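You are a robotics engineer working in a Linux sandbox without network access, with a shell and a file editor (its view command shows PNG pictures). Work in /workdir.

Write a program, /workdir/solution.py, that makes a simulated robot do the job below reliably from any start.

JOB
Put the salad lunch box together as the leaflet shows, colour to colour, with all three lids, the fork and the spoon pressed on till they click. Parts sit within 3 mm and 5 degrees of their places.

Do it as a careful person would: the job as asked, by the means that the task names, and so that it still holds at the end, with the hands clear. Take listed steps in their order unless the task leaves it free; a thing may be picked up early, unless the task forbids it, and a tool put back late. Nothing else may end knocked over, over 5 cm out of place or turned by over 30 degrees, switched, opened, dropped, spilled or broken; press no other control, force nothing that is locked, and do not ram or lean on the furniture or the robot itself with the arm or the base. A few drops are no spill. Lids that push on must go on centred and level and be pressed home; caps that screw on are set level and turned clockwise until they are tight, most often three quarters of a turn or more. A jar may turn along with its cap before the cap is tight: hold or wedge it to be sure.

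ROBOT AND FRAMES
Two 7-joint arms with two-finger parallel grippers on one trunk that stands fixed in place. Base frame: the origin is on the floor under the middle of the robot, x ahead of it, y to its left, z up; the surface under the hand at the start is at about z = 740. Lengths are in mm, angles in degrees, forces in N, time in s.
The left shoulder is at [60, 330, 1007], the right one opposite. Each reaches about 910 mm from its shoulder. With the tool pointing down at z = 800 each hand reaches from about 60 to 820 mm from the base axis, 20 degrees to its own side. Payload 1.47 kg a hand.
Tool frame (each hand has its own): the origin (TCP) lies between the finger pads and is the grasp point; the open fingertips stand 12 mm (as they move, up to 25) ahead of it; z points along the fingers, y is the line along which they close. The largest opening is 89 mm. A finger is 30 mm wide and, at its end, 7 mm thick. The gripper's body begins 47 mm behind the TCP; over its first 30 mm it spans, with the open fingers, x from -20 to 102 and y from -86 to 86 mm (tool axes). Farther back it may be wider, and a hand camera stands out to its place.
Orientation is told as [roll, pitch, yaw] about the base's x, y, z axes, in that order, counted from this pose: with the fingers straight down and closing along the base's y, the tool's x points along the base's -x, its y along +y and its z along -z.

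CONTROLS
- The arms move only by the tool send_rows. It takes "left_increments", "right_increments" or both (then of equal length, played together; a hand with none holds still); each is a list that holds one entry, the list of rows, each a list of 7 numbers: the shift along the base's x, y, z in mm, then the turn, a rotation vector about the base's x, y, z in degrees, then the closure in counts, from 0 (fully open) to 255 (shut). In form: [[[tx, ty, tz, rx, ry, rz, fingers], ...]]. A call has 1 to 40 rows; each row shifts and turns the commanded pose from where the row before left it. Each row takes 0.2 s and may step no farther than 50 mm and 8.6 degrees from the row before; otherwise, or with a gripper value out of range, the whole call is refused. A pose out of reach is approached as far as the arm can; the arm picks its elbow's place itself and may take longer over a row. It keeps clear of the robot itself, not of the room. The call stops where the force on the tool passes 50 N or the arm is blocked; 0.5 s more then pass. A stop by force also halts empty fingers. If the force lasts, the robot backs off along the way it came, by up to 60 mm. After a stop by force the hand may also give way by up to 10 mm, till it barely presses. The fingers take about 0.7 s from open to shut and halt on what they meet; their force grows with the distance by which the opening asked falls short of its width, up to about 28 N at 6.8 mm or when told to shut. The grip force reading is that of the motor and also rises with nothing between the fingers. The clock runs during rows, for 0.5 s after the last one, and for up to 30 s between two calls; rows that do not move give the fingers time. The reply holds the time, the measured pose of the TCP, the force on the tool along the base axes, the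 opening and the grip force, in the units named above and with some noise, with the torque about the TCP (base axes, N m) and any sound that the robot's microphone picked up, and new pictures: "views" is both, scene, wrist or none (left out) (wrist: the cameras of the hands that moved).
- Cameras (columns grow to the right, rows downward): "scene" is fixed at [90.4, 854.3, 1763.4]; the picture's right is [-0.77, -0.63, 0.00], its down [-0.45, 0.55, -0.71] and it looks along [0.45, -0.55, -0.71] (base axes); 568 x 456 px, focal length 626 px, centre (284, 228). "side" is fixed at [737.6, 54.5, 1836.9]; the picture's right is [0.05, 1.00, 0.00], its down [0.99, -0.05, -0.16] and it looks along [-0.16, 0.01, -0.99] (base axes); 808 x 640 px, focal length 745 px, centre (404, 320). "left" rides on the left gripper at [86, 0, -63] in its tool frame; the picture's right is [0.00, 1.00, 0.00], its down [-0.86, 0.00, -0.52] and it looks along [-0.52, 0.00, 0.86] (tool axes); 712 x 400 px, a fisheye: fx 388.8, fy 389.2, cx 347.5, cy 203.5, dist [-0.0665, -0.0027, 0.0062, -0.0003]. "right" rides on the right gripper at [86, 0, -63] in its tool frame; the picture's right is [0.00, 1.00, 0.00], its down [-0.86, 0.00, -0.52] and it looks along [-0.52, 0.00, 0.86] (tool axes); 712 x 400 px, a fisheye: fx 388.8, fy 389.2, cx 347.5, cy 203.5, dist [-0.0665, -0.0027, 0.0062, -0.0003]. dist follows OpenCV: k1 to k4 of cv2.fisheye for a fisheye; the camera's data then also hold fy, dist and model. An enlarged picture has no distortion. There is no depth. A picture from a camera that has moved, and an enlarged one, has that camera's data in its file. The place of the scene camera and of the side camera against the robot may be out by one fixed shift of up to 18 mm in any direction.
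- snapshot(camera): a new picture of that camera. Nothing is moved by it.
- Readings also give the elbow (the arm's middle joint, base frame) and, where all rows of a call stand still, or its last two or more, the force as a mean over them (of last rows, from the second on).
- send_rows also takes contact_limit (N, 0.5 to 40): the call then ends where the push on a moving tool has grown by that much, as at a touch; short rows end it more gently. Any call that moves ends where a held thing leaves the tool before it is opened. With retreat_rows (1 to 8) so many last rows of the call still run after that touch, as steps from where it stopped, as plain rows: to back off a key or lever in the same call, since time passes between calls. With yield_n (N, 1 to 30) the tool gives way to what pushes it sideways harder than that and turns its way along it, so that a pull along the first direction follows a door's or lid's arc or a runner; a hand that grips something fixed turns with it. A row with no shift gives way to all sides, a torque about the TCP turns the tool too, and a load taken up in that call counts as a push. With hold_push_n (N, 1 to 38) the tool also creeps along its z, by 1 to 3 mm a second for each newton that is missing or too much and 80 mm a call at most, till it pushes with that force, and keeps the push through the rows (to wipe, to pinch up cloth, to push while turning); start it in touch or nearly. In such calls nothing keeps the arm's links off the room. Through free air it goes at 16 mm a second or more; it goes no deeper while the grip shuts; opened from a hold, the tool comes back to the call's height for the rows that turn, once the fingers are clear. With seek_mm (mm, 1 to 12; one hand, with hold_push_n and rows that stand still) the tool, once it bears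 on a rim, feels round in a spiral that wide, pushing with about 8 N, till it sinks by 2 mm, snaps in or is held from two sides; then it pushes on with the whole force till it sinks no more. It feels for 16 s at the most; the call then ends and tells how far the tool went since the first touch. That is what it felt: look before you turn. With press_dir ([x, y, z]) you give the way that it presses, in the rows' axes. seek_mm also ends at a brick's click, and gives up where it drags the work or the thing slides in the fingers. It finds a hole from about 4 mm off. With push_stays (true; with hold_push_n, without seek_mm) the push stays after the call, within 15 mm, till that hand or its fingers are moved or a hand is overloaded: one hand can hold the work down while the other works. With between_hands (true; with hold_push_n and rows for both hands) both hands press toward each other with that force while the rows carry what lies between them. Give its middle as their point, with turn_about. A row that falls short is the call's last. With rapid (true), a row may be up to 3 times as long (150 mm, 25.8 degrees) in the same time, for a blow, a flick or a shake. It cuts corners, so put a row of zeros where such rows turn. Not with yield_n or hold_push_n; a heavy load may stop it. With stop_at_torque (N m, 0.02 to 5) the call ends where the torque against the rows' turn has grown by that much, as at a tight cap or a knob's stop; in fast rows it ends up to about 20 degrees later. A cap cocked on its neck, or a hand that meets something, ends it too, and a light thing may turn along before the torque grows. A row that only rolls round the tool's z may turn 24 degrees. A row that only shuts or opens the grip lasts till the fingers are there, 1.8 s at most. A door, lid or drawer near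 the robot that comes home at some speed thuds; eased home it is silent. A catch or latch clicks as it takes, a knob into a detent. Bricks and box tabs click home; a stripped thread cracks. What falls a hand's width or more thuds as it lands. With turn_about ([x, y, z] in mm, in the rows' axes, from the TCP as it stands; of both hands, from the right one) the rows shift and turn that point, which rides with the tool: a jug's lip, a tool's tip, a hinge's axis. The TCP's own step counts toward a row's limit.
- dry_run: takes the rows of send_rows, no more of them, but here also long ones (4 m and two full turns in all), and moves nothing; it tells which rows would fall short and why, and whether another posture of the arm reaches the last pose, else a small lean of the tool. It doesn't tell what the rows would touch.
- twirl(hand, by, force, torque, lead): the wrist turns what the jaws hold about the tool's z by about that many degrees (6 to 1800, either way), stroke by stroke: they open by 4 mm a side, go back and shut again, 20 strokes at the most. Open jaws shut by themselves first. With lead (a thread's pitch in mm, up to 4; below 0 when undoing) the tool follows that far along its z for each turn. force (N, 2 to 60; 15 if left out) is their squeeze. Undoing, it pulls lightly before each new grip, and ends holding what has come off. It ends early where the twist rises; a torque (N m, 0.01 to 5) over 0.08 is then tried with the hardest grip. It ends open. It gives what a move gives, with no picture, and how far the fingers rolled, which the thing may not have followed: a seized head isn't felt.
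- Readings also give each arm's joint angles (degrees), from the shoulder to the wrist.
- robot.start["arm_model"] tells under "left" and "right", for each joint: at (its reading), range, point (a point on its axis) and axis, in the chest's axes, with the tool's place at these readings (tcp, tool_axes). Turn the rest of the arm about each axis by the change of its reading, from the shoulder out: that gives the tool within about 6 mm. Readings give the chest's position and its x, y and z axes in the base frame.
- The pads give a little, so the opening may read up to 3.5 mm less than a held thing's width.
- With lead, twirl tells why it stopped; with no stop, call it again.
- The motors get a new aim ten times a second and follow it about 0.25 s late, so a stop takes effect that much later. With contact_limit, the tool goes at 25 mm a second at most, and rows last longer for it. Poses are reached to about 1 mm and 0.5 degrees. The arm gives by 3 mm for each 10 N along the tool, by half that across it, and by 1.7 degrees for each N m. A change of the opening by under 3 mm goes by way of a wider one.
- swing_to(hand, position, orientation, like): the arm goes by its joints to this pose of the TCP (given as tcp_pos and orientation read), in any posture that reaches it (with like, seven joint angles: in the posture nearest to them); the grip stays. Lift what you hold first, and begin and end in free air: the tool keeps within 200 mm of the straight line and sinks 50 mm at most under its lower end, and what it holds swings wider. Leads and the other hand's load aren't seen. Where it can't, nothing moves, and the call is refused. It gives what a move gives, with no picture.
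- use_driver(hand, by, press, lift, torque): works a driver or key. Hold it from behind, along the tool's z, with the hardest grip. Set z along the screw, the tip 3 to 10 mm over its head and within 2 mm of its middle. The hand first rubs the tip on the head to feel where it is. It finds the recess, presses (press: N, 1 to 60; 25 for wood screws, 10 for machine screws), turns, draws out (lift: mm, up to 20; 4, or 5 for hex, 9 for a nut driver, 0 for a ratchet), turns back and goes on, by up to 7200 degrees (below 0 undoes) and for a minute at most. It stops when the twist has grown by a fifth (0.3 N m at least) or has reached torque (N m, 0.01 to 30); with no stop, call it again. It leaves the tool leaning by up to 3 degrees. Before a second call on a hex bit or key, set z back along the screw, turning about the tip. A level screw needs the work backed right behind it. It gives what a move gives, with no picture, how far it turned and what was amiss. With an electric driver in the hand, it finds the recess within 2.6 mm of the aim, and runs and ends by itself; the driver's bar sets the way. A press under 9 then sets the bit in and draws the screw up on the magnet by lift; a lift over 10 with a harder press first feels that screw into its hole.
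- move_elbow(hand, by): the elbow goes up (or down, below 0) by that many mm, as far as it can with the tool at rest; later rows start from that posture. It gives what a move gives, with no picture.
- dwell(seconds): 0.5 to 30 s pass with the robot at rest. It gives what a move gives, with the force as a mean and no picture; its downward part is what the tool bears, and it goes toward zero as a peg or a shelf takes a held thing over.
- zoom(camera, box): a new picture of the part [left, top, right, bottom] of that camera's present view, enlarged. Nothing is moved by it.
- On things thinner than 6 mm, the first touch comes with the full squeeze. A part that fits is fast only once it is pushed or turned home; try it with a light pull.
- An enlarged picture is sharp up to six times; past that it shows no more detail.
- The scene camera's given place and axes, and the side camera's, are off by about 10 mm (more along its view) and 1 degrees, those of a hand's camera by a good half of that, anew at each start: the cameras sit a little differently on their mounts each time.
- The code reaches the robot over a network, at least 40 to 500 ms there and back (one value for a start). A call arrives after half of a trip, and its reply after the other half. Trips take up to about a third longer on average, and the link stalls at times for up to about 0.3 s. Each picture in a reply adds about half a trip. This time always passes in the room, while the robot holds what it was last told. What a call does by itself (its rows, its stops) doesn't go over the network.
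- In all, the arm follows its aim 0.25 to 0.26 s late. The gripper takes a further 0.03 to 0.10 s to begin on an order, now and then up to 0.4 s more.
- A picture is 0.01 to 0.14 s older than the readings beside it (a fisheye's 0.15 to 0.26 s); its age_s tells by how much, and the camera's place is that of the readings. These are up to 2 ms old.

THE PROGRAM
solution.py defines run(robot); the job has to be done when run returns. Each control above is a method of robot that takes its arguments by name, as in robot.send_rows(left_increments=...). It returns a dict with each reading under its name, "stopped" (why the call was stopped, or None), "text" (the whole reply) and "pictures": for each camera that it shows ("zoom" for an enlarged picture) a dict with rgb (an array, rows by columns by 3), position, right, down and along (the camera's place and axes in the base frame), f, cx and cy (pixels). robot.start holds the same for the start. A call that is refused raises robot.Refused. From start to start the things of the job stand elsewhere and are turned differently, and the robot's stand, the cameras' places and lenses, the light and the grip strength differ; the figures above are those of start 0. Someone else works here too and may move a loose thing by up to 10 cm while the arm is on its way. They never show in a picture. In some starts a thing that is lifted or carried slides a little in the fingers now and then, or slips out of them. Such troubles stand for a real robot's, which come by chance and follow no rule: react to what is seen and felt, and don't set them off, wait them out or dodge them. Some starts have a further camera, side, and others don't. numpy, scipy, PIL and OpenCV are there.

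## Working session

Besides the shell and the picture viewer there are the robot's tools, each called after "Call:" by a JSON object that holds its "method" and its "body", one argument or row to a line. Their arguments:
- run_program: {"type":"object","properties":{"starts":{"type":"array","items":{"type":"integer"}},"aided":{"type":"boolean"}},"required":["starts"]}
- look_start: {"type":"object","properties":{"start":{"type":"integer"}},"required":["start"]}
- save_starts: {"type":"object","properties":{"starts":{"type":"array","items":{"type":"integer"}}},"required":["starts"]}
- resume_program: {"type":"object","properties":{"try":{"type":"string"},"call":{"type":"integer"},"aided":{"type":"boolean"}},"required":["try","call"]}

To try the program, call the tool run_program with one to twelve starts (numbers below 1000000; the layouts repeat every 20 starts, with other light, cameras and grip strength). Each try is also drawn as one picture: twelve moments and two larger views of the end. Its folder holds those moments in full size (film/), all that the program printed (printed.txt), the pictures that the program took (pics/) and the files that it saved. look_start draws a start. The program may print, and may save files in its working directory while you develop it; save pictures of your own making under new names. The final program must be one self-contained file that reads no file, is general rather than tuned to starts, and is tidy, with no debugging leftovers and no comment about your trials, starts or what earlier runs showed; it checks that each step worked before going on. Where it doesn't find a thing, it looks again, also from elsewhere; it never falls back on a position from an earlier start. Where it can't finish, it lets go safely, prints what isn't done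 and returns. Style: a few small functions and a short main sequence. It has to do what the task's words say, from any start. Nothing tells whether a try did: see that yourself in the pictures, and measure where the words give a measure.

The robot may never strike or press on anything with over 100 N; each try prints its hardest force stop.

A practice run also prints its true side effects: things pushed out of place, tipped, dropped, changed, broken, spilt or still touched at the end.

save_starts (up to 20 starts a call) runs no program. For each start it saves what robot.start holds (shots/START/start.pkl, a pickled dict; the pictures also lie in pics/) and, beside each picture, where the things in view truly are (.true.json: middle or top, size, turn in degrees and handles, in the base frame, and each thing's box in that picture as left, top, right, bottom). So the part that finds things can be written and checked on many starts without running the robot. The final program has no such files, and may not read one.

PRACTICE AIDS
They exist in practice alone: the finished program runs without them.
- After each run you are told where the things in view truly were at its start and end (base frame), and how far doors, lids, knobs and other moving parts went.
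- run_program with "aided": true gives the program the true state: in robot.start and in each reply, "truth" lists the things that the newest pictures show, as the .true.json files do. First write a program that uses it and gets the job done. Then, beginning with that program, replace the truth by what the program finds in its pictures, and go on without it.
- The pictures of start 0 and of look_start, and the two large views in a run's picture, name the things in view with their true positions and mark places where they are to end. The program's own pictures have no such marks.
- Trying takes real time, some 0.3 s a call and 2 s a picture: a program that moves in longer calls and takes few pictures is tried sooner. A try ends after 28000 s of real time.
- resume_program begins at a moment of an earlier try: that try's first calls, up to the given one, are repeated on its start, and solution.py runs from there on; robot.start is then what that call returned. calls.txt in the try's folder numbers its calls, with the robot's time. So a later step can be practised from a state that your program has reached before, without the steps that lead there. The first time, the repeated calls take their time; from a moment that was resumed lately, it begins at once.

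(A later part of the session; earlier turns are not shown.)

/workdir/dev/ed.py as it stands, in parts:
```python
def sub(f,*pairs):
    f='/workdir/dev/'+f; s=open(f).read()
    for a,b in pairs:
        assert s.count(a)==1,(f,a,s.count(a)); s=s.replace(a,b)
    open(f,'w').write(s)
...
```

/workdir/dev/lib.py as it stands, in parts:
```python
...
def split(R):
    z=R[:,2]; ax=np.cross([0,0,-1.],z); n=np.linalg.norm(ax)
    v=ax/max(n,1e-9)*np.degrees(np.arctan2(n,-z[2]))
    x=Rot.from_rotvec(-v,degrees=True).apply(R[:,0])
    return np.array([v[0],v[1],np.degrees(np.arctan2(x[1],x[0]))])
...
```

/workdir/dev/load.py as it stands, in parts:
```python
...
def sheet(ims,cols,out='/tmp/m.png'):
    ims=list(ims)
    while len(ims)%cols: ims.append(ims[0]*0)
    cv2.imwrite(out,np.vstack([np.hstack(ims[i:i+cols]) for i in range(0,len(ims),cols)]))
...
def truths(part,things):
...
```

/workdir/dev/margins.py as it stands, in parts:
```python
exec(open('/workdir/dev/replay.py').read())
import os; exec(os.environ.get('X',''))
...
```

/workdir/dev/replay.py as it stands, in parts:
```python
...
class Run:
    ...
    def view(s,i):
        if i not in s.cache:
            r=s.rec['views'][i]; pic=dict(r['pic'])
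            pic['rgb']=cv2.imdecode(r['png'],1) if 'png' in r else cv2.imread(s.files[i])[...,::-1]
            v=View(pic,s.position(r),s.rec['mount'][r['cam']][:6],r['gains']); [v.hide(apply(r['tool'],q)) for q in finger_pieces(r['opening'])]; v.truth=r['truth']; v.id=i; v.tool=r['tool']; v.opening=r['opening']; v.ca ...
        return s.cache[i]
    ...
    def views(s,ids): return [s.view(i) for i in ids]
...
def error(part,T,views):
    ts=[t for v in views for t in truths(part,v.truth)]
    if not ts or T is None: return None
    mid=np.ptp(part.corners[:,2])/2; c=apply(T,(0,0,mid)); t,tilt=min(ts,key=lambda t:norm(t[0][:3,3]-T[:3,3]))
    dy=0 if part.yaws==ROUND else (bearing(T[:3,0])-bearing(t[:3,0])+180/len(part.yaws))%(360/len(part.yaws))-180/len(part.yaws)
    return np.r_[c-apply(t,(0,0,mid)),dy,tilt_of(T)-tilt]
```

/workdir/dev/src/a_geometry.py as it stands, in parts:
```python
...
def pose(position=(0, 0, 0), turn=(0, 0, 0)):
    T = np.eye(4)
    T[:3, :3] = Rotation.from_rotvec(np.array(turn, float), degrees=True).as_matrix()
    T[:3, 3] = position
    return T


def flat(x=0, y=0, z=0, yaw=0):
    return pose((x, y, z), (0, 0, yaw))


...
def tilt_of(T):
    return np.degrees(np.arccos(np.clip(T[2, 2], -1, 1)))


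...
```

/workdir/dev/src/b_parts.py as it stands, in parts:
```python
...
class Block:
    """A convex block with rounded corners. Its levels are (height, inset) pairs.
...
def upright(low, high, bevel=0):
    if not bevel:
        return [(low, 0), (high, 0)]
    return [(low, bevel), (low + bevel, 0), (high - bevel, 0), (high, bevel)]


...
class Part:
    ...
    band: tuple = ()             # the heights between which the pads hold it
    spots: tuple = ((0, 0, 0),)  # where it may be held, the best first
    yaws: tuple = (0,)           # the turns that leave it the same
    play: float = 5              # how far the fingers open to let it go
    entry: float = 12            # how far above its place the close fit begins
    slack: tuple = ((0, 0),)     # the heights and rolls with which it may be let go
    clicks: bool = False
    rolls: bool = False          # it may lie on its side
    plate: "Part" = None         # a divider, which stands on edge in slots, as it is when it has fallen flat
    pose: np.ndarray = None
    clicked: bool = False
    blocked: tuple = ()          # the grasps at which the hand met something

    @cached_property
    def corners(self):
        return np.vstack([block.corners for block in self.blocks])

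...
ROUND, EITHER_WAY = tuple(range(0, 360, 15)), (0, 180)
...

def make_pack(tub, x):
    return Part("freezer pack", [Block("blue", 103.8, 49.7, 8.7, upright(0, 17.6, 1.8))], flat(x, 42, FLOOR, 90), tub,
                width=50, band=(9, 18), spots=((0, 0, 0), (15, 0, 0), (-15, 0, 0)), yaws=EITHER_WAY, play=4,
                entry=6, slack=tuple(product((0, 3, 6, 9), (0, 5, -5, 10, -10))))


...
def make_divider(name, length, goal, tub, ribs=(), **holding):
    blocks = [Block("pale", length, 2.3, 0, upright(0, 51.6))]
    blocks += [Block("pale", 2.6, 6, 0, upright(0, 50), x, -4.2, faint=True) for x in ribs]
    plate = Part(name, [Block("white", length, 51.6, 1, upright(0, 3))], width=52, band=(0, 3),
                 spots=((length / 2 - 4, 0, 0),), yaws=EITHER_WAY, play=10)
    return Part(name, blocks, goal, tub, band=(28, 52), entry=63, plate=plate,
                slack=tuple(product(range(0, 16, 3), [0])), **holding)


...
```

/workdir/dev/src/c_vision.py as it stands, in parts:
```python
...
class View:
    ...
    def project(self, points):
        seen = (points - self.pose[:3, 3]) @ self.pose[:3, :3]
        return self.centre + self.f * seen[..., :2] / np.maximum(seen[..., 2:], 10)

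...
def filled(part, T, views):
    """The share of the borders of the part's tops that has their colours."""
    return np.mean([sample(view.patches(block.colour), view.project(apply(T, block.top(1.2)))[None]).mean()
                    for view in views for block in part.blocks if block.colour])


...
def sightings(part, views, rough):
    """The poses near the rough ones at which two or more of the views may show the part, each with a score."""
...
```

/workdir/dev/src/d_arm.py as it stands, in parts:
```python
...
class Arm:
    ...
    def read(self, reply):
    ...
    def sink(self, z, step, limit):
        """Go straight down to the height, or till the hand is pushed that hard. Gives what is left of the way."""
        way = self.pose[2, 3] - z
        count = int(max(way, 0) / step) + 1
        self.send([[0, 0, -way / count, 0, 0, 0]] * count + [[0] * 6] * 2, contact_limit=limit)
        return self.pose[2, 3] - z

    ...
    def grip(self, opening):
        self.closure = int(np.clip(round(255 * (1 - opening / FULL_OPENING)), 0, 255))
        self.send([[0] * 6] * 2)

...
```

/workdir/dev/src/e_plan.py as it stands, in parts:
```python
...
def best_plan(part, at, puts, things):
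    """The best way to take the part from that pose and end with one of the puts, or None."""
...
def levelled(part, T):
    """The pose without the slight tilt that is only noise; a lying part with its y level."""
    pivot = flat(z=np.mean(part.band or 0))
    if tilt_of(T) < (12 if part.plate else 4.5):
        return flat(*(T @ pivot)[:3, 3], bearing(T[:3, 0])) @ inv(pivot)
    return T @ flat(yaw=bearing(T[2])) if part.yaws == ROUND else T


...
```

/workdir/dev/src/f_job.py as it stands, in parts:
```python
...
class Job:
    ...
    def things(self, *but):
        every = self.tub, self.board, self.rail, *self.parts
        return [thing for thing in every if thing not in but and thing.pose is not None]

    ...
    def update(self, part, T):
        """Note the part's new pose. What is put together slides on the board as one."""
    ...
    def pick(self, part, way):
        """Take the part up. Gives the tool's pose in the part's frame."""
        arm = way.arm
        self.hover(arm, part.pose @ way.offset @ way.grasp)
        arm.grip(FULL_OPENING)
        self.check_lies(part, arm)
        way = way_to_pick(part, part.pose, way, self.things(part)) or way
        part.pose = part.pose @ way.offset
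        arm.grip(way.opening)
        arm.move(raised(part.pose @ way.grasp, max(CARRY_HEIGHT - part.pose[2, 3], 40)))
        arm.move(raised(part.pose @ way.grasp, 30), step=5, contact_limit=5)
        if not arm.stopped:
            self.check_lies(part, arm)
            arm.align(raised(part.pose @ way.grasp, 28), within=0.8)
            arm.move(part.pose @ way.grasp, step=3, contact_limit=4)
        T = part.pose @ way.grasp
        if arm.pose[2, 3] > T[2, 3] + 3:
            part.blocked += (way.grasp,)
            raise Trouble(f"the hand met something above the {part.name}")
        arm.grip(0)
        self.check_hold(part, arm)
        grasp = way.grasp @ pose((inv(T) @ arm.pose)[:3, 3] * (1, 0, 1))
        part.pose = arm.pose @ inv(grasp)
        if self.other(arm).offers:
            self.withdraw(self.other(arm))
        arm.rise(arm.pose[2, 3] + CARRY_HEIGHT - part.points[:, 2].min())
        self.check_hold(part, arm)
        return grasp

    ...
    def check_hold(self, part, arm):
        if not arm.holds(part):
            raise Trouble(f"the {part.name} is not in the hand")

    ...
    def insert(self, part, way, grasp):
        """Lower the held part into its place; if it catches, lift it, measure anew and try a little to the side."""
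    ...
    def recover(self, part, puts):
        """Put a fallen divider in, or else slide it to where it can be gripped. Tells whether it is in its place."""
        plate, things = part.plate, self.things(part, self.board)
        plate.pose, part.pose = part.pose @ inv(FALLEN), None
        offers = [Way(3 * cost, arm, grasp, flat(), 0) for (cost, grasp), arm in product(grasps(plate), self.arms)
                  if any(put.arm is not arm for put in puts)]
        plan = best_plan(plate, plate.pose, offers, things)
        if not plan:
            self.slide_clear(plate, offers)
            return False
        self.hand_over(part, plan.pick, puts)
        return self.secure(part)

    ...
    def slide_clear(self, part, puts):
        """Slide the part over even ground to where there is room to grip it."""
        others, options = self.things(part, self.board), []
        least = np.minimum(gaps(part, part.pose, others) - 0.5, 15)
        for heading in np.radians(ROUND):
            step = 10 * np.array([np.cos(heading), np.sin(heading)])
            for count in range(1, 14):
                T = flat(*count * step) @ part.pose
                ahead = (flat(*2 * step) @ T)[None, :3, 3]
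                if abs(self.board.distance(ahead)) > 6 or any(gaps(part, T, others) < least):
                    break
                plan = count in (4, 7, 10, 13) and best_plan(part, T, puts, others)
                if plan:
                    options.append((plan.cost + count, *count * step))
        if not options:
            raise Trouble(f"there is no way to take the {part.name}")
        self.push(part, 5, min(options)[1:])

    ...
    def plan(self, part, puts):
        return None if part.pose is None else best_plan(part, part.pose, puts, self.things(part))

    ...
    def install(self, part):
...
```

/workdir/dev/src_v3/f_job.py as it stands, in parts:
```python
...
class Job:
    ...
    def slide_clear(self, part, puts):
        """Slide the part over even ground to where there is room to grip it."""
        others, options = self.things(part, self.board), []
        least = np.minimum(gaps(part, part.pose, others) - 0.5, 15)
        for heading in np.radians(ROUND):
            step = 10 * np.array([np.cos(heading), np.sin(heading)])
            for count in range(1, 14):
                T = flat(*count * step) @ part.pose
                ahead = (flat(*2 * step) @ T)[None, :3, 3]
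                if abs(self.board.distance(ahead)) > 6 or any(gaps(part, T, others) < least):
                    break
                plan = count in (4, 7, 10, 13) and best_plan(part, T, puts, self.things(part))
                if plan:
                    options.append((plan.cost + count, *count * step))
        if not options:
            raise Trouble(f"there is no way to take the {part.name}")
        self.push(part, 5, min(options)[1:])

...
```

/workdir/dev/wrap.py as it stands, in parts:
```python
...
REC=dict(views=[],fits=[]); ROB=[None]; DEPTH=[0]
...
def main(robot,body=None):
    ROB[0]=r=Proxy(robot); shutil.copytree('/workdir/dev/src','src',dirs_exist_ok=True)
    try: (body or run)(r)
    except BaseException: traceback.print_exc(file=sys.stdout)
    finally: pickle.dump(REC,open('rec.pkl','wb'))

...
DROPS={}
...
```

View /workdir/runs/018_start63/film.png

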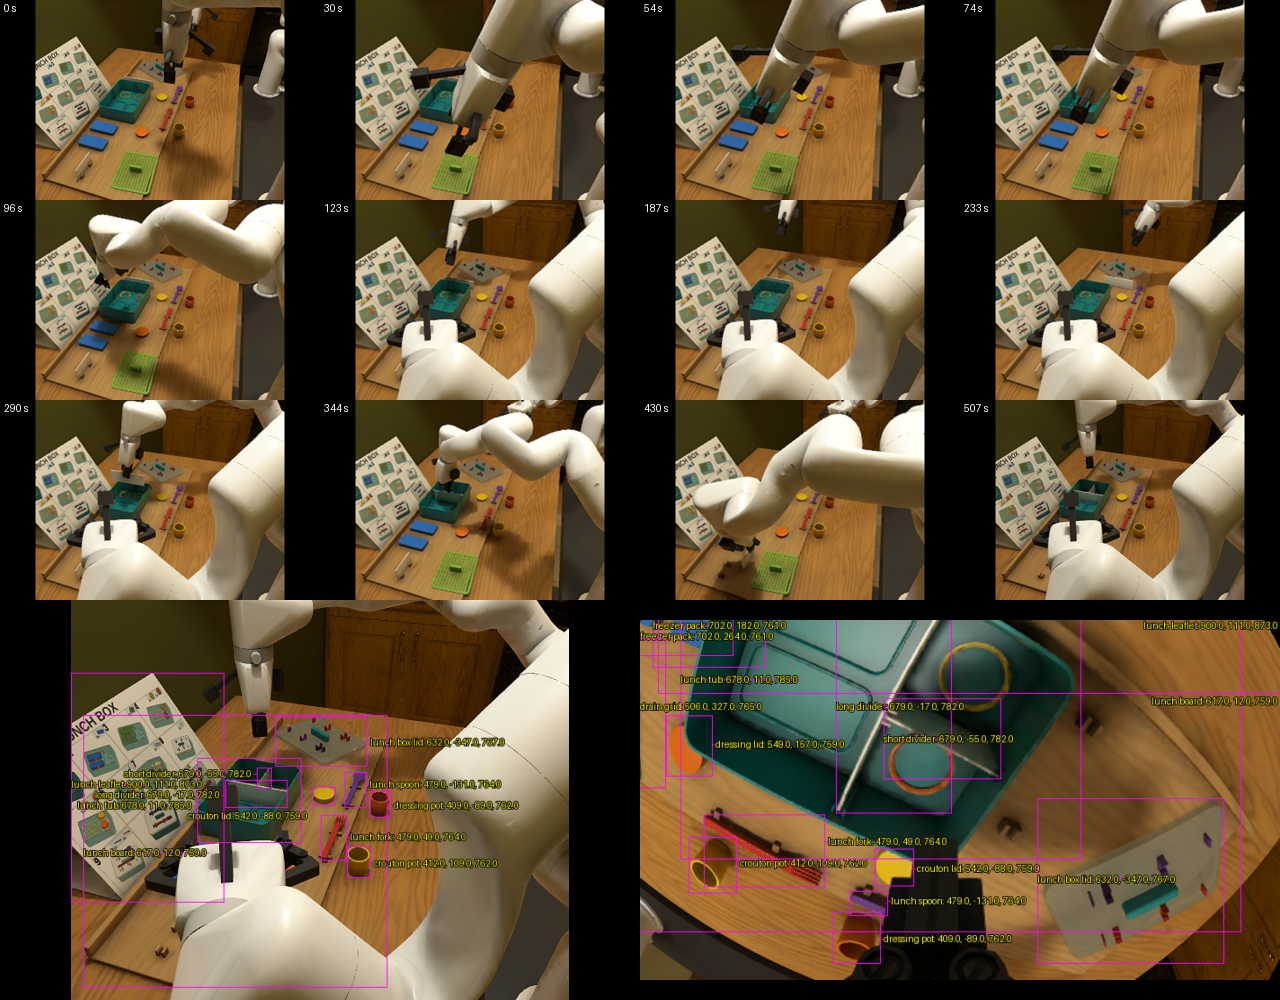

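```bash
cd /workdir/dev; cat > tmpa.py <<'E'
from ed import *
sub('src/b_parts.py',('''upright(0, 3))], width=52, band=(0, 3),
                 spots=((length / 2 - 4, 0, 0),), yaws=EITHER_WAY, play=10)''','''upright(0, 3))], goal, tub, width=52, band=(2, 3),
                 spots=((length / 2 - 4, 0, 0), (length / 2 - 4, 0, 3)), yaws=EITHER_WAY, thin=True)'''),
('''    plate: "Part"''','''    thin: bool = False           # the fingertips must touch the ground to grip it
    plate: "Part"'''))
sub('src/e_plan.py',('if tilt_of(T) < (12 if part.plate else 4.5):','if tilt_of(T) < (12 if part.plate else 4.5) and not part.thin:'))
sub('src/f_job.py',('''        arm.grip(0)
        self.check_hold(part, arm)
        grasp =''','''        if part.thin:
            arm.grip(part.width + part.play)
            arm.sink(T[2, 3] - 10, 0.6, 1.5)
        arm.grip(0)
        self.check_hold(part, arm)
        grasp ='''),
('''        plate, things = part.plate, self.things(part, self.board)
''','''        plate = part.plate
'''),('best_plan(plate, plate.pose, offers, things)','self.plan(plate, offers)'),
('best_plan(part, T, puts, others)','best_plan(part, T, puts, self.things(part))'))
sub('src/b_parts.py',('''def make_pack(''','''def make_hand(T):
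    """A hand that holds a divider by its edges, as an obstacle."""
    return Part("hand", [Block(None, 30, 80, 0, upright(-20, 23)), Block(None, 16, 150, 0, upright(-60, -22)),
                         Block(None, 170, 110, 0, upright(-260, -48), 25)], pose=T)


def make_pack('''))
open('wrap.py','a').write('''def resumed(run,done,names,drops={}):
    """for resume_program: the cameras' mounts of that run, so many parts done"""
    def body(r):
        DROPS.update(drops); r.start=dict(r.start); r.start['pictures']={n:r.snapshot(camera=n)['pictures'][n] for n in ('left','right')}
        old=pickle.load(open(f'/workdir/runs/{run}/rec.pkl','rb')); job=Job(r); REC['mount']=old['mount']
        for a in job.arms:
            a.mount=old['mount'][a.name]; a.gains=next(v['gains'] for v in old['views'] if v['cam']==a.name)
        tubs=[f['F'] for f in old['fits'] if f['name']=='tub' and f.get('score',0)>.4]
        t=tubs[-1] if tubs else next(T for v in old['views'] for T,_ in truths(job.tub,v['truth']))@flat(z=-.2)
        job.tub.pose=job.board.pose=job.rail.pose=t
        for i,p in enumerate(job.parts):
            p.pose=p.place if i<done else old['fits'][i+1]['F']
        job.done=job.parts[:done]
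        for part in job.parts[done:]:
            if any(n in part.name for n in names):
                try: job.install(part)
                except Trouble as e: print(e)
    return lambda robot:main(robot,body)
''')
E
python3 tmpa.py; cat > ../solution.py <<'E'
import sys; sys.path.insert(0,'/workdir/dev')
from wrap import *
run=resumed('018_start62',0,['long divider'])
E
```

```text
(no output)
```

Call:
{"method": "resume_program", "body": {
  "try": "018_start62",
  "call": 118,
  "aided": true
}}

```text
start 62: the program ran to its end; ended at 707 s after 263 calls; force stops 0; side effects: none; picture: runs/019_start62/film.png
truly, at the start (base frame, mm): freezer pack middle [702.0, 282.0, 761.0], turned 0.0 degrees; freezer pack middle [702.0, 364.0, 761.0], turned 0.0 degrees; drain grid middle [539.0, 474.0, 765.0], turned -19.0 degrees; long divider middle [679.0, -50.0, 778.0], turned -90.0 degrees; short divider middle [667.0, 477.0, 778.0], turned 0.0 degrees; dressing pot middle [710.0, 432.0, 774.0], turned -167.0 degrees; crouton pot middle [428.0, 159.0, 762.0], turned -81.0 degrees; dressing lid middle [388.0, 43.0, 747.0], turned -38.0 degrees; crouton lid middle [484.0, 293.0, 759.0], turned 159.0 degrees; lunch box lid middle [623.0, -281.0, 767.0], turned 146.0 degrees; lunch fork middle [479.0, 149.0, 764.0], turned -90.0 degrees; lunch spoon middle [479.0, -31.0, 764.0], turned -90.0 degrees; lunch board middle [617.0, 112.0, 759.0], turned -90.0 degrees; lunch tub middle [677.0, 112.0, 785.0], turned -90.0 degrees
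truly, at the end (base frame, mm): freezer pack middle [702.0, 282.0, 761.0], turned 0.0 degrees; freezer pack middle [702.0, 364.0, 761.0], turned 0.0 degrees; drain grid middle [539.0, 474.0, 765.0], turned -19.0 degrees; long divider middle [679.0, 83.0, 782.0], turned -90.0 degrees; short divider middle [667.0, 477.0, 778.0], turned 0.0 degrees; dressing pot middle [710.0, 432.0, 774.0], turned -167.0 degrees; crouton pot middle [428.0, 159.0, 762.0], turned -81.0 degrees; dressing lid middle [388.0, 43.0, 747.0], turned -38.0 degrees; crouton lid middle [484.0, 293.0, 759.0], turned 159.0 degrees; lunch box lid middle [623.0, -281.0, 767.0], turned 146.0 degrees; lunch fork middle [479.0, 149.0, 764.0], turned -90.0 degrees; lunch spoon middle [479.0, -31.0, 764.0], turned -90.0 degrees; lunch tub middle [679.0, 112.0, 785.0], turned -90.0 degrees; lunch board middle [617.0, 112.0, 759.0], turned -90.0 degrees; lunch leaflet middle [907.0, 68.0, 873.0], turned -91.0 degrees
```

```bash
cd /workdir/dev; cat > short.sh <<'E'
#!/bin/bash
sed -E 's/ M \[[^]]*\]//; s/, /,/g; s/  */ /g; s/stopped in row ([0-9]+) \([a-z ]*\)/@\1/; s/.contact_limit.: /c/' $1 | cut -c1-${2:-150}
E
chmod +x short.sh; ./short.sh ../runs/019_start62/out.txt | grep -v -E '^ #[^R@h]*$' | head -60
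```

```text
 rec0 long divider None 0.1s
 rec1 long divider [ 589. -108. 758. 0. 0. 180.] PLATE [([589.0,-109.0,756.0],43.0,90)] 0.3s
 fit2 long divider v[3] s=0.80 d=[-0.2 0.1 0.4 -0. 0.1 0.1] PLATE [([589.0,-109.0,756.0],43.0,90)]
 fit3 long divider v[4] s=0.73 d=[ 0.1 0.1 -0.1 -0. 0.1 -0. ] PLATE [([589.0,-109.0,756.0],43.0,90)]
 # 27 send r 263.2 [662.1,-109.0,773.7] [0.3,0.2,179.6] F [0.7,1.0,0.4] w 57.4 0.3 q [21,46,-1,82,0,52,21] {c1.5} @16: LIMIT
 # 29 send r 267.2 [660.8,-108.3,878.7] [0.0,0.3,179.6] F [0.2,-0.4,0.4] w 0.0 14.0 q [21,38,0,78,0,64,21] @8: the held thing left the tool; the comma
the long divider is not in the hand
 rec4 long divider None 0.4s
 rec5 long divider [ 592. -109. 759. 0. -0. 0.] PLATE [([592.0,-108.0,756.0],4.0,90)] 1.4s
 rec6 long divider None 0.1s
 rec7 long divider [ 592. -108. 758. 0. -0. 1.] PLATE [([592.0,-108.0,756.0],4.0,90)] 0.3s
 fit8 long divider v[20] s=0.77 d=[-0.1 -0.1 0.4 -0. -0.1 0. ] PLATE [([592.0,-108.0,756.0],4.0,90)]
 fit9 long divider v[21] s=0.41 d=[ -1.9 -12.9 0.2 -0. -0.2 -0.2] PLATE [([661.0,-122.0,756.0],8.0,90)]
 # 98 send r 378.6 [662.5,-120.7,773.8] [-0.2,0.1,-179.9] F [-0.6,0.2,0.8] w 56.8 0.0 q [20,46,-1,83,1,51,18] {c1.5} @16: LIMIT
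 # 102 swing_to REFUSED it found no way there; nothing moved
 rec10 long divider None 0.4s
 # 120 swing_to REFUSED it found no way there; nothing moved
== set down long divider right lean 0 [ 590. -121. 758. 0. -0. 0.]
 # 131 send r 445.6 [663.1,-120.4,775.2] [-0.2,0.3,180.0] F [-1.2,-0.6,-0.6] w 51.9 23.2 q [20,45,0,83,0,51,19] {c3} @13: LIMIT
the other hand cannot take the long divider
 rec11 long divider None 0.3s
 rec12 long divider [ 662. -121. 758. 1. 0. -180.] PLATE [([661.0,-120.0,756.0],11.0,90)] 0.2s
 fit13 long divider v[28] s=0.81 d=[ 0.6 -0.2 0.4 -0.1 -0. -0. ] PLATE [([661.0,-120.0,756.0],11.0,90)]
 fit14 long divider v[29] s=0.79 d=[ 0.1 0.3 0.2 0.1 -0.1 0. ] PLATE [([661.0,-120.0,756.0],11.0,90)]
 # 154 send r 486.6 [740.6,-120.4,776.2] [0.5,10.1,-179.9] F [-1.1,-0.7,-0.8] w 56.8 0.0 q [20,55,-3,69,-2,47,19] {c1.5} @15: LIMIT
 # 158 swing_to REFUSED it found no way there; nothing moved
 rec15 long divider None 0.3s
 # 176 swing_to REFUSED it found no way there; nothing moved
== set down long divider right lean 10 [ 661. -120. 758. -0. -0. 0.]
 # 184 send r 548.8 [740.4,-118.9,777.3] [0.5,10.2,-179.7] F [0.2,-0.2,0.5] w 52.0 23.1 q [20,54,-2,69,-3,47,20] {c3} @13: LIMIT
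the other hand cannot take the long divider
 rec16 long divider None 0.2s
 rec17 long divider [ 661. -120. 758. -1. -0. 1.] PLATE [([661.0,-120.0,756.0],12.0,90)] 0.3s
 fit18 long divider v[36] s=0.81 d=[-0.6 -0.1 0.3 0.1 -0. -0. ] PLATE [([661.0,-120.0,756.0],12.0,90)]
 fit19 long divider v[37] s=0.79 d=[ 0.3 0.3 -0. 0.1 0. 0. ] PLATE [([661.0,-120.0,756.0],12.0,90)]
 # 208 send r 591.6 [740.8,-120.0,776.1] [0.0,10.4,-179.4] F [-0.7,-0.2,-0.1] w 57.0 0.1 q [20,54,-2,70,-2,46,19] {c1.5} @18: LIMIT
 rec20 long divider [528. 4. 906. 0. -0. 125.] err [-0. -0.1 -0.4] yaw 0.4 tilt 0.4/180 0.4s
== long divider left cost 46 lean 10 put [0. 0. 0. 0.]
 fit21 long divider v[41] s=0.50 d=[-0. 0.3 -0. -0.3 0. -0. ] err [-0.3 -0.4 -0.4] yaw 0.4 tilt 0.5/180
 fit22 long divider v[42] s=0.43 d=[ 0. -0.3 0. -0.1 -0. 0. ] err [-0.1 -0.2 -0.4] yaw 0.4 tilt 0.6/180
 fit23 long divider v[43,44] s=0.57 d=[-1.2 -0.3 1.8 -0. -0.1 0.1] err [-0.6 -0.1 0.6] yaw 0.1 tilt 0.1/180
 fit24 tub v[43,44] s=0.60 d=[ 0.3 -0.3 0. -0. -0. 0.1] err [ 0.3 -0.3 -0.2] yaw 0.1 tilt 0.0/0
 # 253 send l 678.8 [677.5,83.5,809.9] [0.0,-10.0,0.1] F [-0.5,-1.1,-0.2] w 8.7 23.3 q [15,42,10,86,-16,44,-148] {c5} @35: LIMIT
== push long divider 4 [0 0]
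 # 261 send l 700.7 [677.3,81.5,832.4] [0.0,0.0,164.8] F [0.8,-0.8,0.7] w 0.2 17.5 q [23,47,-1,71,1,62,6] {c2} @16: LIMIT
 # 262 send l 704.0 [677.5,81.7,832.2] [0.1,0.1,164.8] F [-1.01,-0.09,3.67] w 0.2 17.7 q [23,47,-1,71,1,62,6] {'hold_push_n': 4,'press_dir': [0,0,-1]}
MISFIT felt [0.1]
```

View /workdir/runs/019_start62/film.png

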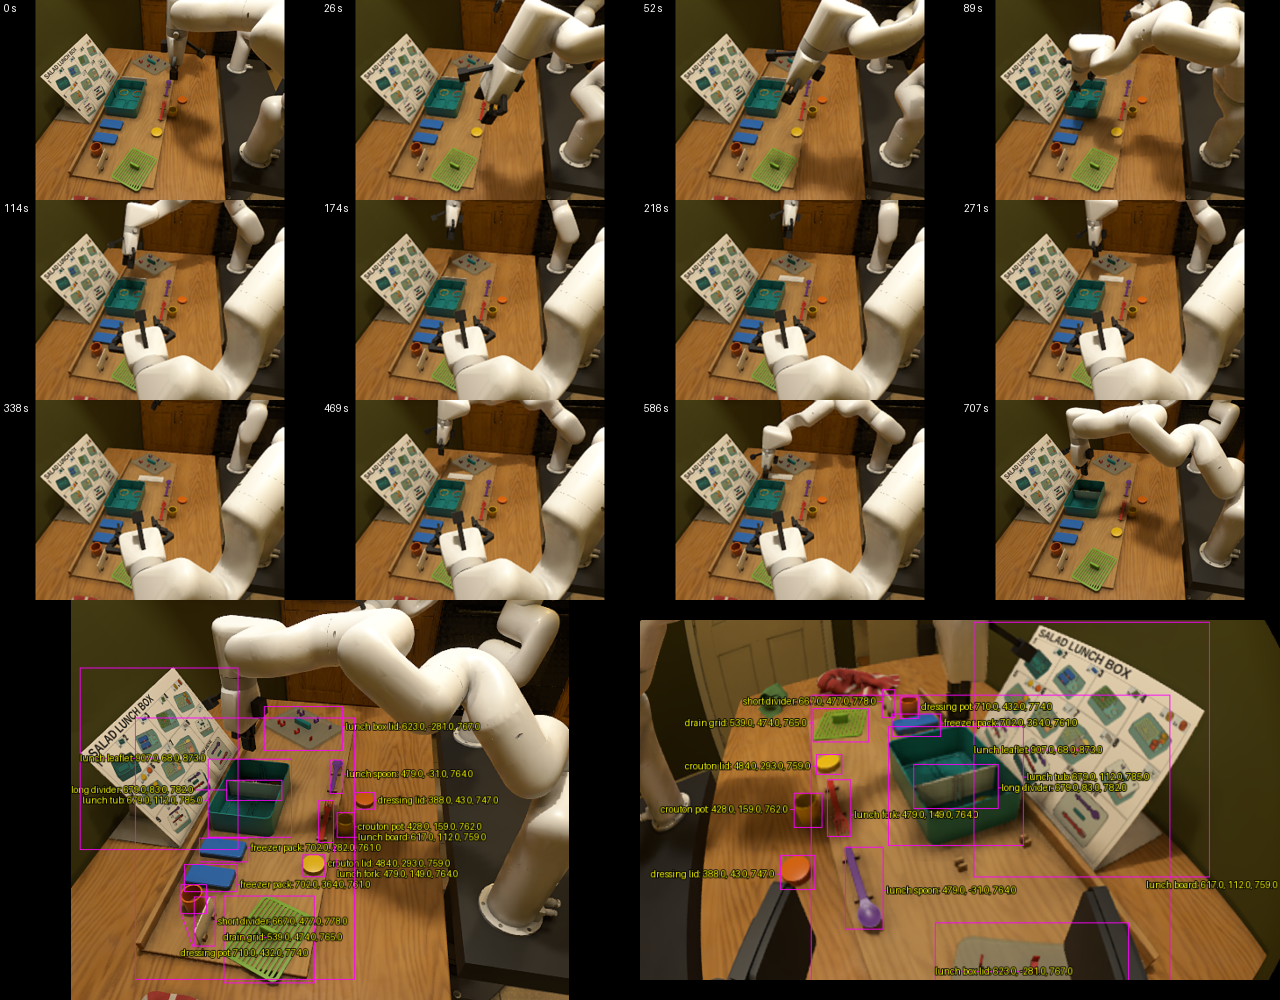

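```bash
cd /workdir/dev; ./short.sh ../runs/019_start62/out.txt 120| grep -E '^ # (2[6-9]|15[5-9]|16[0-9]|17[0-9]|209|21[0-9]|22[0-9]|23[0-9]|24[0-9]) ' | grep -v -E '^ # (16[5-9]|17[0-3]|21[6-9]|22[0-4]) '; cat > pv.py <<'E'
exec(open('/workdir/dev/replay.py').read())
size=int(sys.argv[1]); ims=[]
for a in sys.argv[3:]:
    n,ids=a.split(':'); r=Run(n.replace('_','_start'))
    for i in ids.split(','): ims.append(cv2.resize(np.clip(r.view(int(i)).rgb[...,::-1],0,255).astype(np.uint8),(size,size),interpolation=cv2.INTER_AREA))
sheet(ims,int(sys.argv[2]))
E
python3 pv.py 400 4 019_62:30,31,32,37,38,39,40,42
```

```text
 # 26 send r 259.2 [661.9,-109.0,782.7] [0.4,0.2,179.6] F [0.03,0.08,0.07] w 57.4 0.0 q [21,45,-1,82,0,53,21] 
 # 27 send r 263.2 [662.1,-109.0,773.7] [0.3,0.2,179.6] F [0.7,1.0,0.4] w 57.4 0.3 q [21,46,-1,82,0,52,21] {c1.5} @16: L
 # 28 send r 264.6 [662.4,-108.6,774.5] [0.0,0.1,179.6] F [-0.24,1.37,1.9] w 52.1 22.8 q [20,46,0,82,0,52,20] 
 # 29 send r 267.2 [660.8,-108.3,878.7] [0.0,0.3,179.6] F [0.2,-0.4,0.4] w 0.0 14.0 q [21,38,0,78,0,64,21] @8: the held 
 # 155 send r 488.5 [740.8,-119.8,777.2] [0.4,10.2,-179.9] F [-0.44,0.4,1.5] w 52.0 23.0 q [20,54,-3,69,-2,47,19] 
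 # 156 send r 491.1 [742.3,-120.6,877.4] [0.6,10.2,-179.9] F [0.5,-0.3,0.3] w 52.0 22.0 q [20,48,-3,65,-2,58,19] 
 # 157 send r 493.7 [740.2,-119.9,990.4] [0.6,10.2,-179.9] F [0.0,-0.9,0.1] w 52.0 23.4 q [20,46,-3,48,-2,76,18] 
 # 158 swing_to REFUSED it found no way there; nothing moved
 # 159 swin r 496.7 [480.1,-390.1,1089.8] [-0.1,24.7,-179.8] F [-0.3,0.5,-0.1] w 52.0 23.0 q [-10,-29,0,133,6,52,-13] 
 # 160 swin r 501.6 [560.0,-70.1,979.7] [-90.0,-0.1,114.9] F [0.8,0.3,-0.2] w 52.0 22.9 q [147,-78,-102,142,-4,-83,17] 
 # 161 send r 503.5 [560.3,-70.1,929.0] [-90.0,-0.1,114.9] F [-0.14,-0.19,-0.86] w 52.0 23.8 q [149,-84,-109,139,-12,-84
 # 162 send l 504.5 [496.4,509.2,1052.2] [-0.2,80.0,114.3] F [0.0,-0.12,0.09] w 89.1 0.0 q [-58,18,6,106,64,105,-130] 
 # 163 swin l 507.9 [455.6,54.1,1083.0] [-0.1,36.6,145.0] F [0.1,-0.3,0.1] w 89.1 0.1 q [13,-26,20,136,17,32,-13] 
 # 164 send l 509.2 [455.8,54.2,1082.7] [0.0,36.5,145.0] F [0.21,-0.02,0.15] w 89.1 0.0 q [13,-26,20,136,17,32,-13] 
 # 174 send l 522.8 [496.5,509.0,1052.4] [-0.3,80.1,114.1] F [-0.16,-0.04,-0.06] w 89.1 0.0 q [-59,18,8,106,64,105,-129]
 # 175 send r 524.5 [560.0,-70.2,941.5] [-90.0,-0.1,114.9] F [0.6,0.1,-0.6] w 52.0 22.5 q [149,-81,-108,140,-10,-84,18] 
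 # 176 swing_to REFUSED it found no way there; nothing moved
 # 177 swin r 530.2 [480.5,-390.2,1089.8] [0.2,25.0,-179.9] F [0.0,-0.2,-0.1] w 52.0 22.8 q [-10,-30,0,133,5,52,-12] 
 # 178 swin r 533.5 [741.1,-120.7,940.8] [0.5,10.4,-179.7] F [1.0,0.2,-1.2] w 52.0 22.9 q [19,45,-2,59,-2,67,18] 
 # 179 send r 536.5 [741.0,-117.7,877.9] [0.6,10.2,179.8] F [-0.09,0.05,-0.09] w 52.0 22.4 q [20,47,-2,65,-2,58,20] 
 # 209 send r 593.6 [741.1,-119.7,776.8] [0.0,10.5,-179.4] F [-0.26,0.14,1.74] w 51.8 22.7 q [20,54,-2,70,-2,46,19] 
 # 210 send r 596.0 [739.9,-119.3,879.3] [0.0,10.5,-179.4] F [-0.2,-0.5,-0.1] w 51.8 22.8 q [20,46,-2,66,-2,57,18] 
 # 211 send r 598.7 [740.7,-119.4,989.0] [0.0,10.5,-179.4] F [-0.4,-0.1,-0.7] w 51.8 23.0 q [19,46,-2,50,-2,74,18] 
 # 212 swin r 604.2 [560.1,-69.6,979.1] [-90.0,-0.1,115.0] F [0.2,0.3,-1.0] w 51.8 22.4 q [147,-78,-102,142,-4,-83,17] 
 # 213 send r 605.8 [559.9,-71.8,931.5] [-90.1,-0.1,115.0] F [0.04,-0.16,-0.44] w 51.8 22.5 q [149,-83,-110,139,-12,-84,
 # 214 send l 606.9 [496.6,509.1,1052.5] [-0.3,80.1,114.1] F [-0.28,-0.28,0.03] w 89.1 0.0 q [-59,18,8,106,64,105,-129] 
 # 215 swin l 610.2 [455.2,52.2,1084.9] [0.0,36.4,144.7] F [-1.0,-0.7,-0.7] w 89.1 0.1 q [13,-26,20,136,17,33,-13] 
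 # 225 swin l 622.8 [531.9,3.7,1040.3] [0.0,-10.5,125.3] F [-0.6,-0.5,0.0] w 89.1 0.1 q [42,31,-9,61,1,98,-21] 
 # 226 send l 624.1 [532.0,4.2,1040.3] [0.0,-10.5,125.4] F [-0.15,0.08,-0.22] w 89.1 0.1 q [42,31,-9,61,1,98,-21] 
 # 228 send l 626.4 [532.0,4.2,1040.2] [0.0,-10.5,125.4] F [0.01,0.12,-0.03] w 31.0 0.1 q [42,31,-9,61,1,98,-21] 
 # 229 send l 628.0 [531.0,3.1,1000.4] [-0.4,-10.4,125.5] F [0.03,0.05,-0.03] w 31.0 0.0 q [42,30,-9,70,0,90,-20] 
 # 230 send l 629.8 [532.8,4.0,990.2] [-0.1,-10.1,125.4] F [-0.06,0.22,-0.22] w 31.0 0.1 q [42,29,-9,72,1,88,-21] {c5} 
 # 232 send l 631.9 [531.8,3.9,989.2] [-0.4,-10.5,125.5] F [0.49,0.42,-0.17] w 31.0 0.2 q [42,30,-9,72,0,88,-20] 
 # 233 send l 635.1 [531.7,5.0,959.9] [-0.3,-10.5,125.5] F [-0.07,-0.28,-0.26] w 31.0 0.0 q [42,30,-9,77,0,84,-20] {c4} 
 # 234 send l 636.8 [531.8,4.7,960.1] [-0.6,-10.3,125.5] F [-0.43,-0.44,0.16] w 9.0 23.0 q [42,29,-9,77,0,83,-20] 
 # 235 send r 638.2 [560.3,-71.9,931.5] [-90.0,0.3,115.0] F [0.02,0.1,-0.32] w 63.6 0.1 q [149,-82,-110,139,-12,-84,18] 
 # 236 send r 640.7 [505.3,-96.7,931.0] [-90.0,0.3,115.0] F [0.12,0.08,-0.1] w 63.6 0.2 q [146,-82,-111,151,-14,-92,17] 
 # 237 send r 643.2 [504.6,-245.3,970.3] [-90.0,0.3,115.0] F [-0.02,-0.25,0.24] w 63.6 0.0 q [104,-68,-109,166,-25,-67,2
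 # 238 send r 644.3 [504.7,-245.1,970.2] [-90.0,0.3,115.0] F [-0.37,-0.11,0.25] w 63.6 0.1 q [104,-68,-109,166,-25,-67,2
 # 239 swin r 648.4 [496.8,-284.9,1052.1] [0.1,80.2,-114.4] F [-0.1,-0.2,-0.5] w 63.6 0.0 q [35,-16,-57,139,74,72,-128] 
 # 240 send r 649.8 [496.8,-285.1,1052.2] [0.4,80.0,-114.0] F [0.11,-0.17,0.08] w 88.8 0.1 q [35,-16,-57,139,74,72,-128]
 # 241 send l 650.9 [531.8,5.2,959.8] [-0.6,-10.4,125.5] F [0.15,-0.08,0.17] w 9.0 22.7 q [42,29,-9,77,0,83,-20] 
 # 242 send l 656.1 [676.4,82.2,914.3] [0.0,-9.9,0.0] F [0.32,-0.11,-0.11] w 9.0 22.8 q [15,34,11,81,-12,56,-150] 
 # 245 send l 659.2 [677.0,82.7,913.5] [0.0,-9.9,0.0] F [0.07,-0.04,0.17] w 9.0 22.3 q [15,35,11,81,-12,56,-150] 
 # 246 send l 662.0 [676.7,83.2,874.4] [0.0,-9.9,0.0] F [-0.32,0.11,-0.03] w 9.0 23.0 q [14,37,11,84,-13,51,-150] {c4} 
 # 247 send l 663.6 [677.8,82.3,874.2] [0.0,-9.9,0.0] F [-0.03,-0.02,0.23] w 9.0 22.7 q [15,37,11,84,-14,52,-150] 
 # 248 send l 665.0 [677.3,83.5,874.3] [0.1,-10.4,0.0] F [-0.17,0.0,-0.05] w 9.0 22.9 q [15,37,11,84,-14,51,-149] 
 # 249 send l 666.5 [676.8,82.5,873.9] [0.0,-9.9,0.0] F [0.35,0.34,0.06] w 9.0 22.6 q [15,37,11,84,-14,51,-149] 
```

View /tmp/m.png

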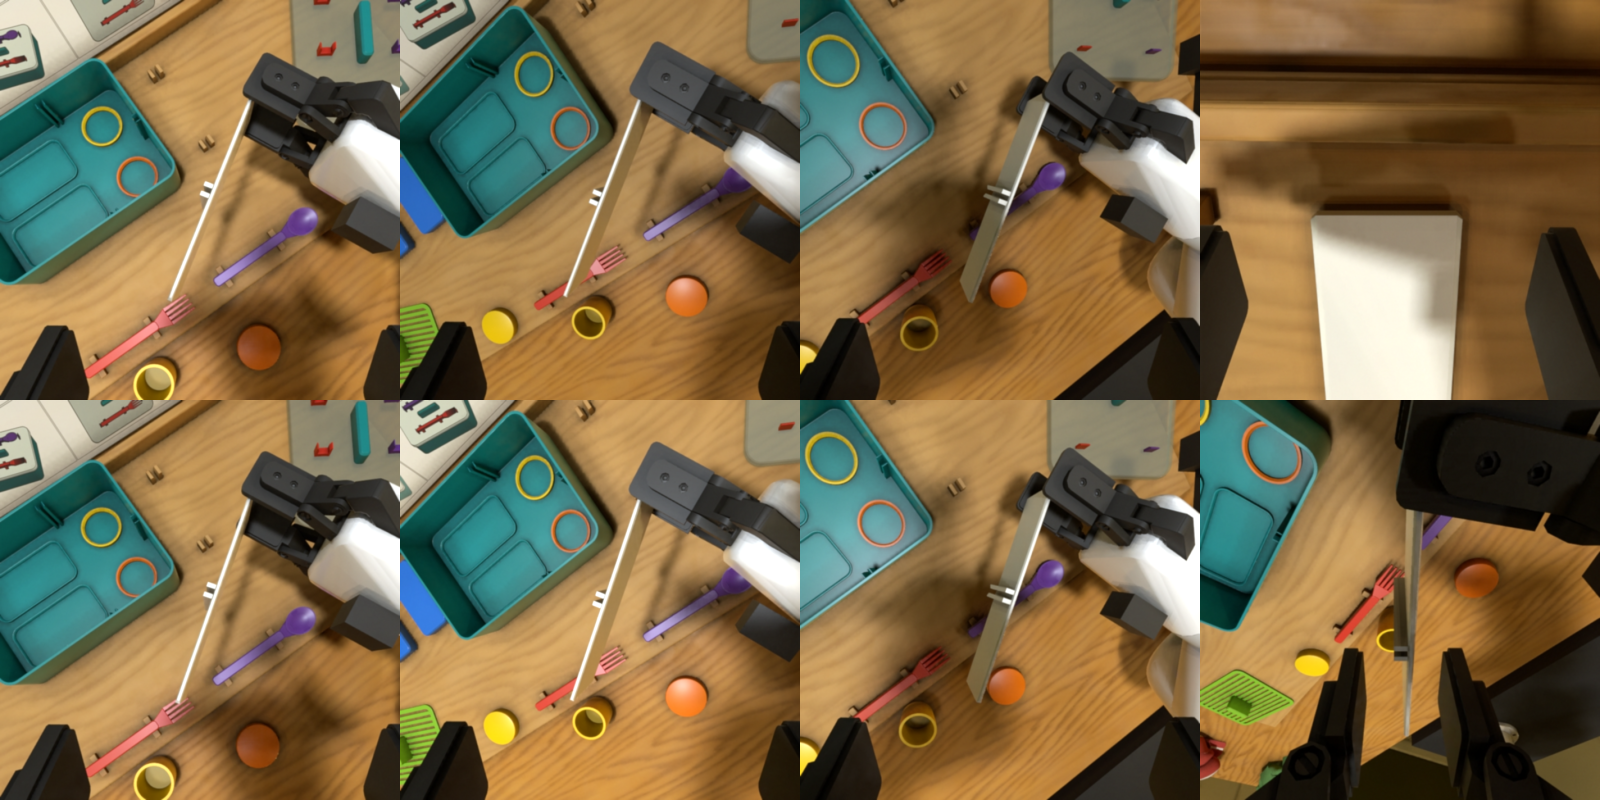

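```bash
cd /workdir/dev; cat > tmpa.py <<'E'
exec(open('/workdir/dev/replay.py').read())
r=Run('019_start62'); p=PARTS['long divider']
for extra in ([],[(0,360,0,0.2)]):
  COLOURS['pale']=COLOURS['pale'][:1]+extra; r.cache={}
  for ids in ([30,31,32],[38,39,40]):
    vs=r.views(ids)
    print([(round(float(s),2),round(float(filled(p,T,vs)),2),error(p,T,vs).round(1)) for s,T in sightings(p,vs,[flat(528,4,906,125)])])
ims=[]
for n,i in (('019_start62',1),('019_start62',36),('015_start31',113)):
    q=Run(n); v=q.view(i); t=[t for t in v.truth if t['name']==('long divider' if '62' in n else 'short divider')][0]
    c=v.project(np.array([t['centre']]))[0]; h=int(v.f*(95 if '62' in n else 55)/norm(v.pose[:3,3]-t['centre']))
    im=cv2.getRectSubPix(np.clip(v.raw[...,::-1],0,255).astype(np.uint8),(2*h,2*h),tuple(c)); ims.append(cv2.resize(im,(600,600),interpolation=cv2.INTER_CUBIC))
sheet(ims,3)
E
python3 tmpa.py
```

```text
[(0.24, 0.24, array([  -1.6,    3.1,   -0.2,    0.1, -179.8])), (0.2, 0.21, array([   2.3,   -2.9,   -0.2, -179.9, -179.8]))]
[(0.34, 0.53, array([  -0. ,    0.1,   -0.3,    0.4, -179.6])), (0.2, 0.2, array([   2.2,   -3.1,   -0.3, -179.6, -179.6]))]
[(0.46, 0.78, array([  -0. ,    0.7,   -0.2,    0.1, -179.7])), (0.23, 0.23, array([   1.7,   -2.1,   -0.2, -179.8, -179.7]))]
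[(0.47, 0.81, array([  -0. ,    0.1,   -0.3,    0.4, -179.7])), (0.26, 0.28, array([   0.1,   -0.2,   -0.3, -179.6, -179.8]))]
```

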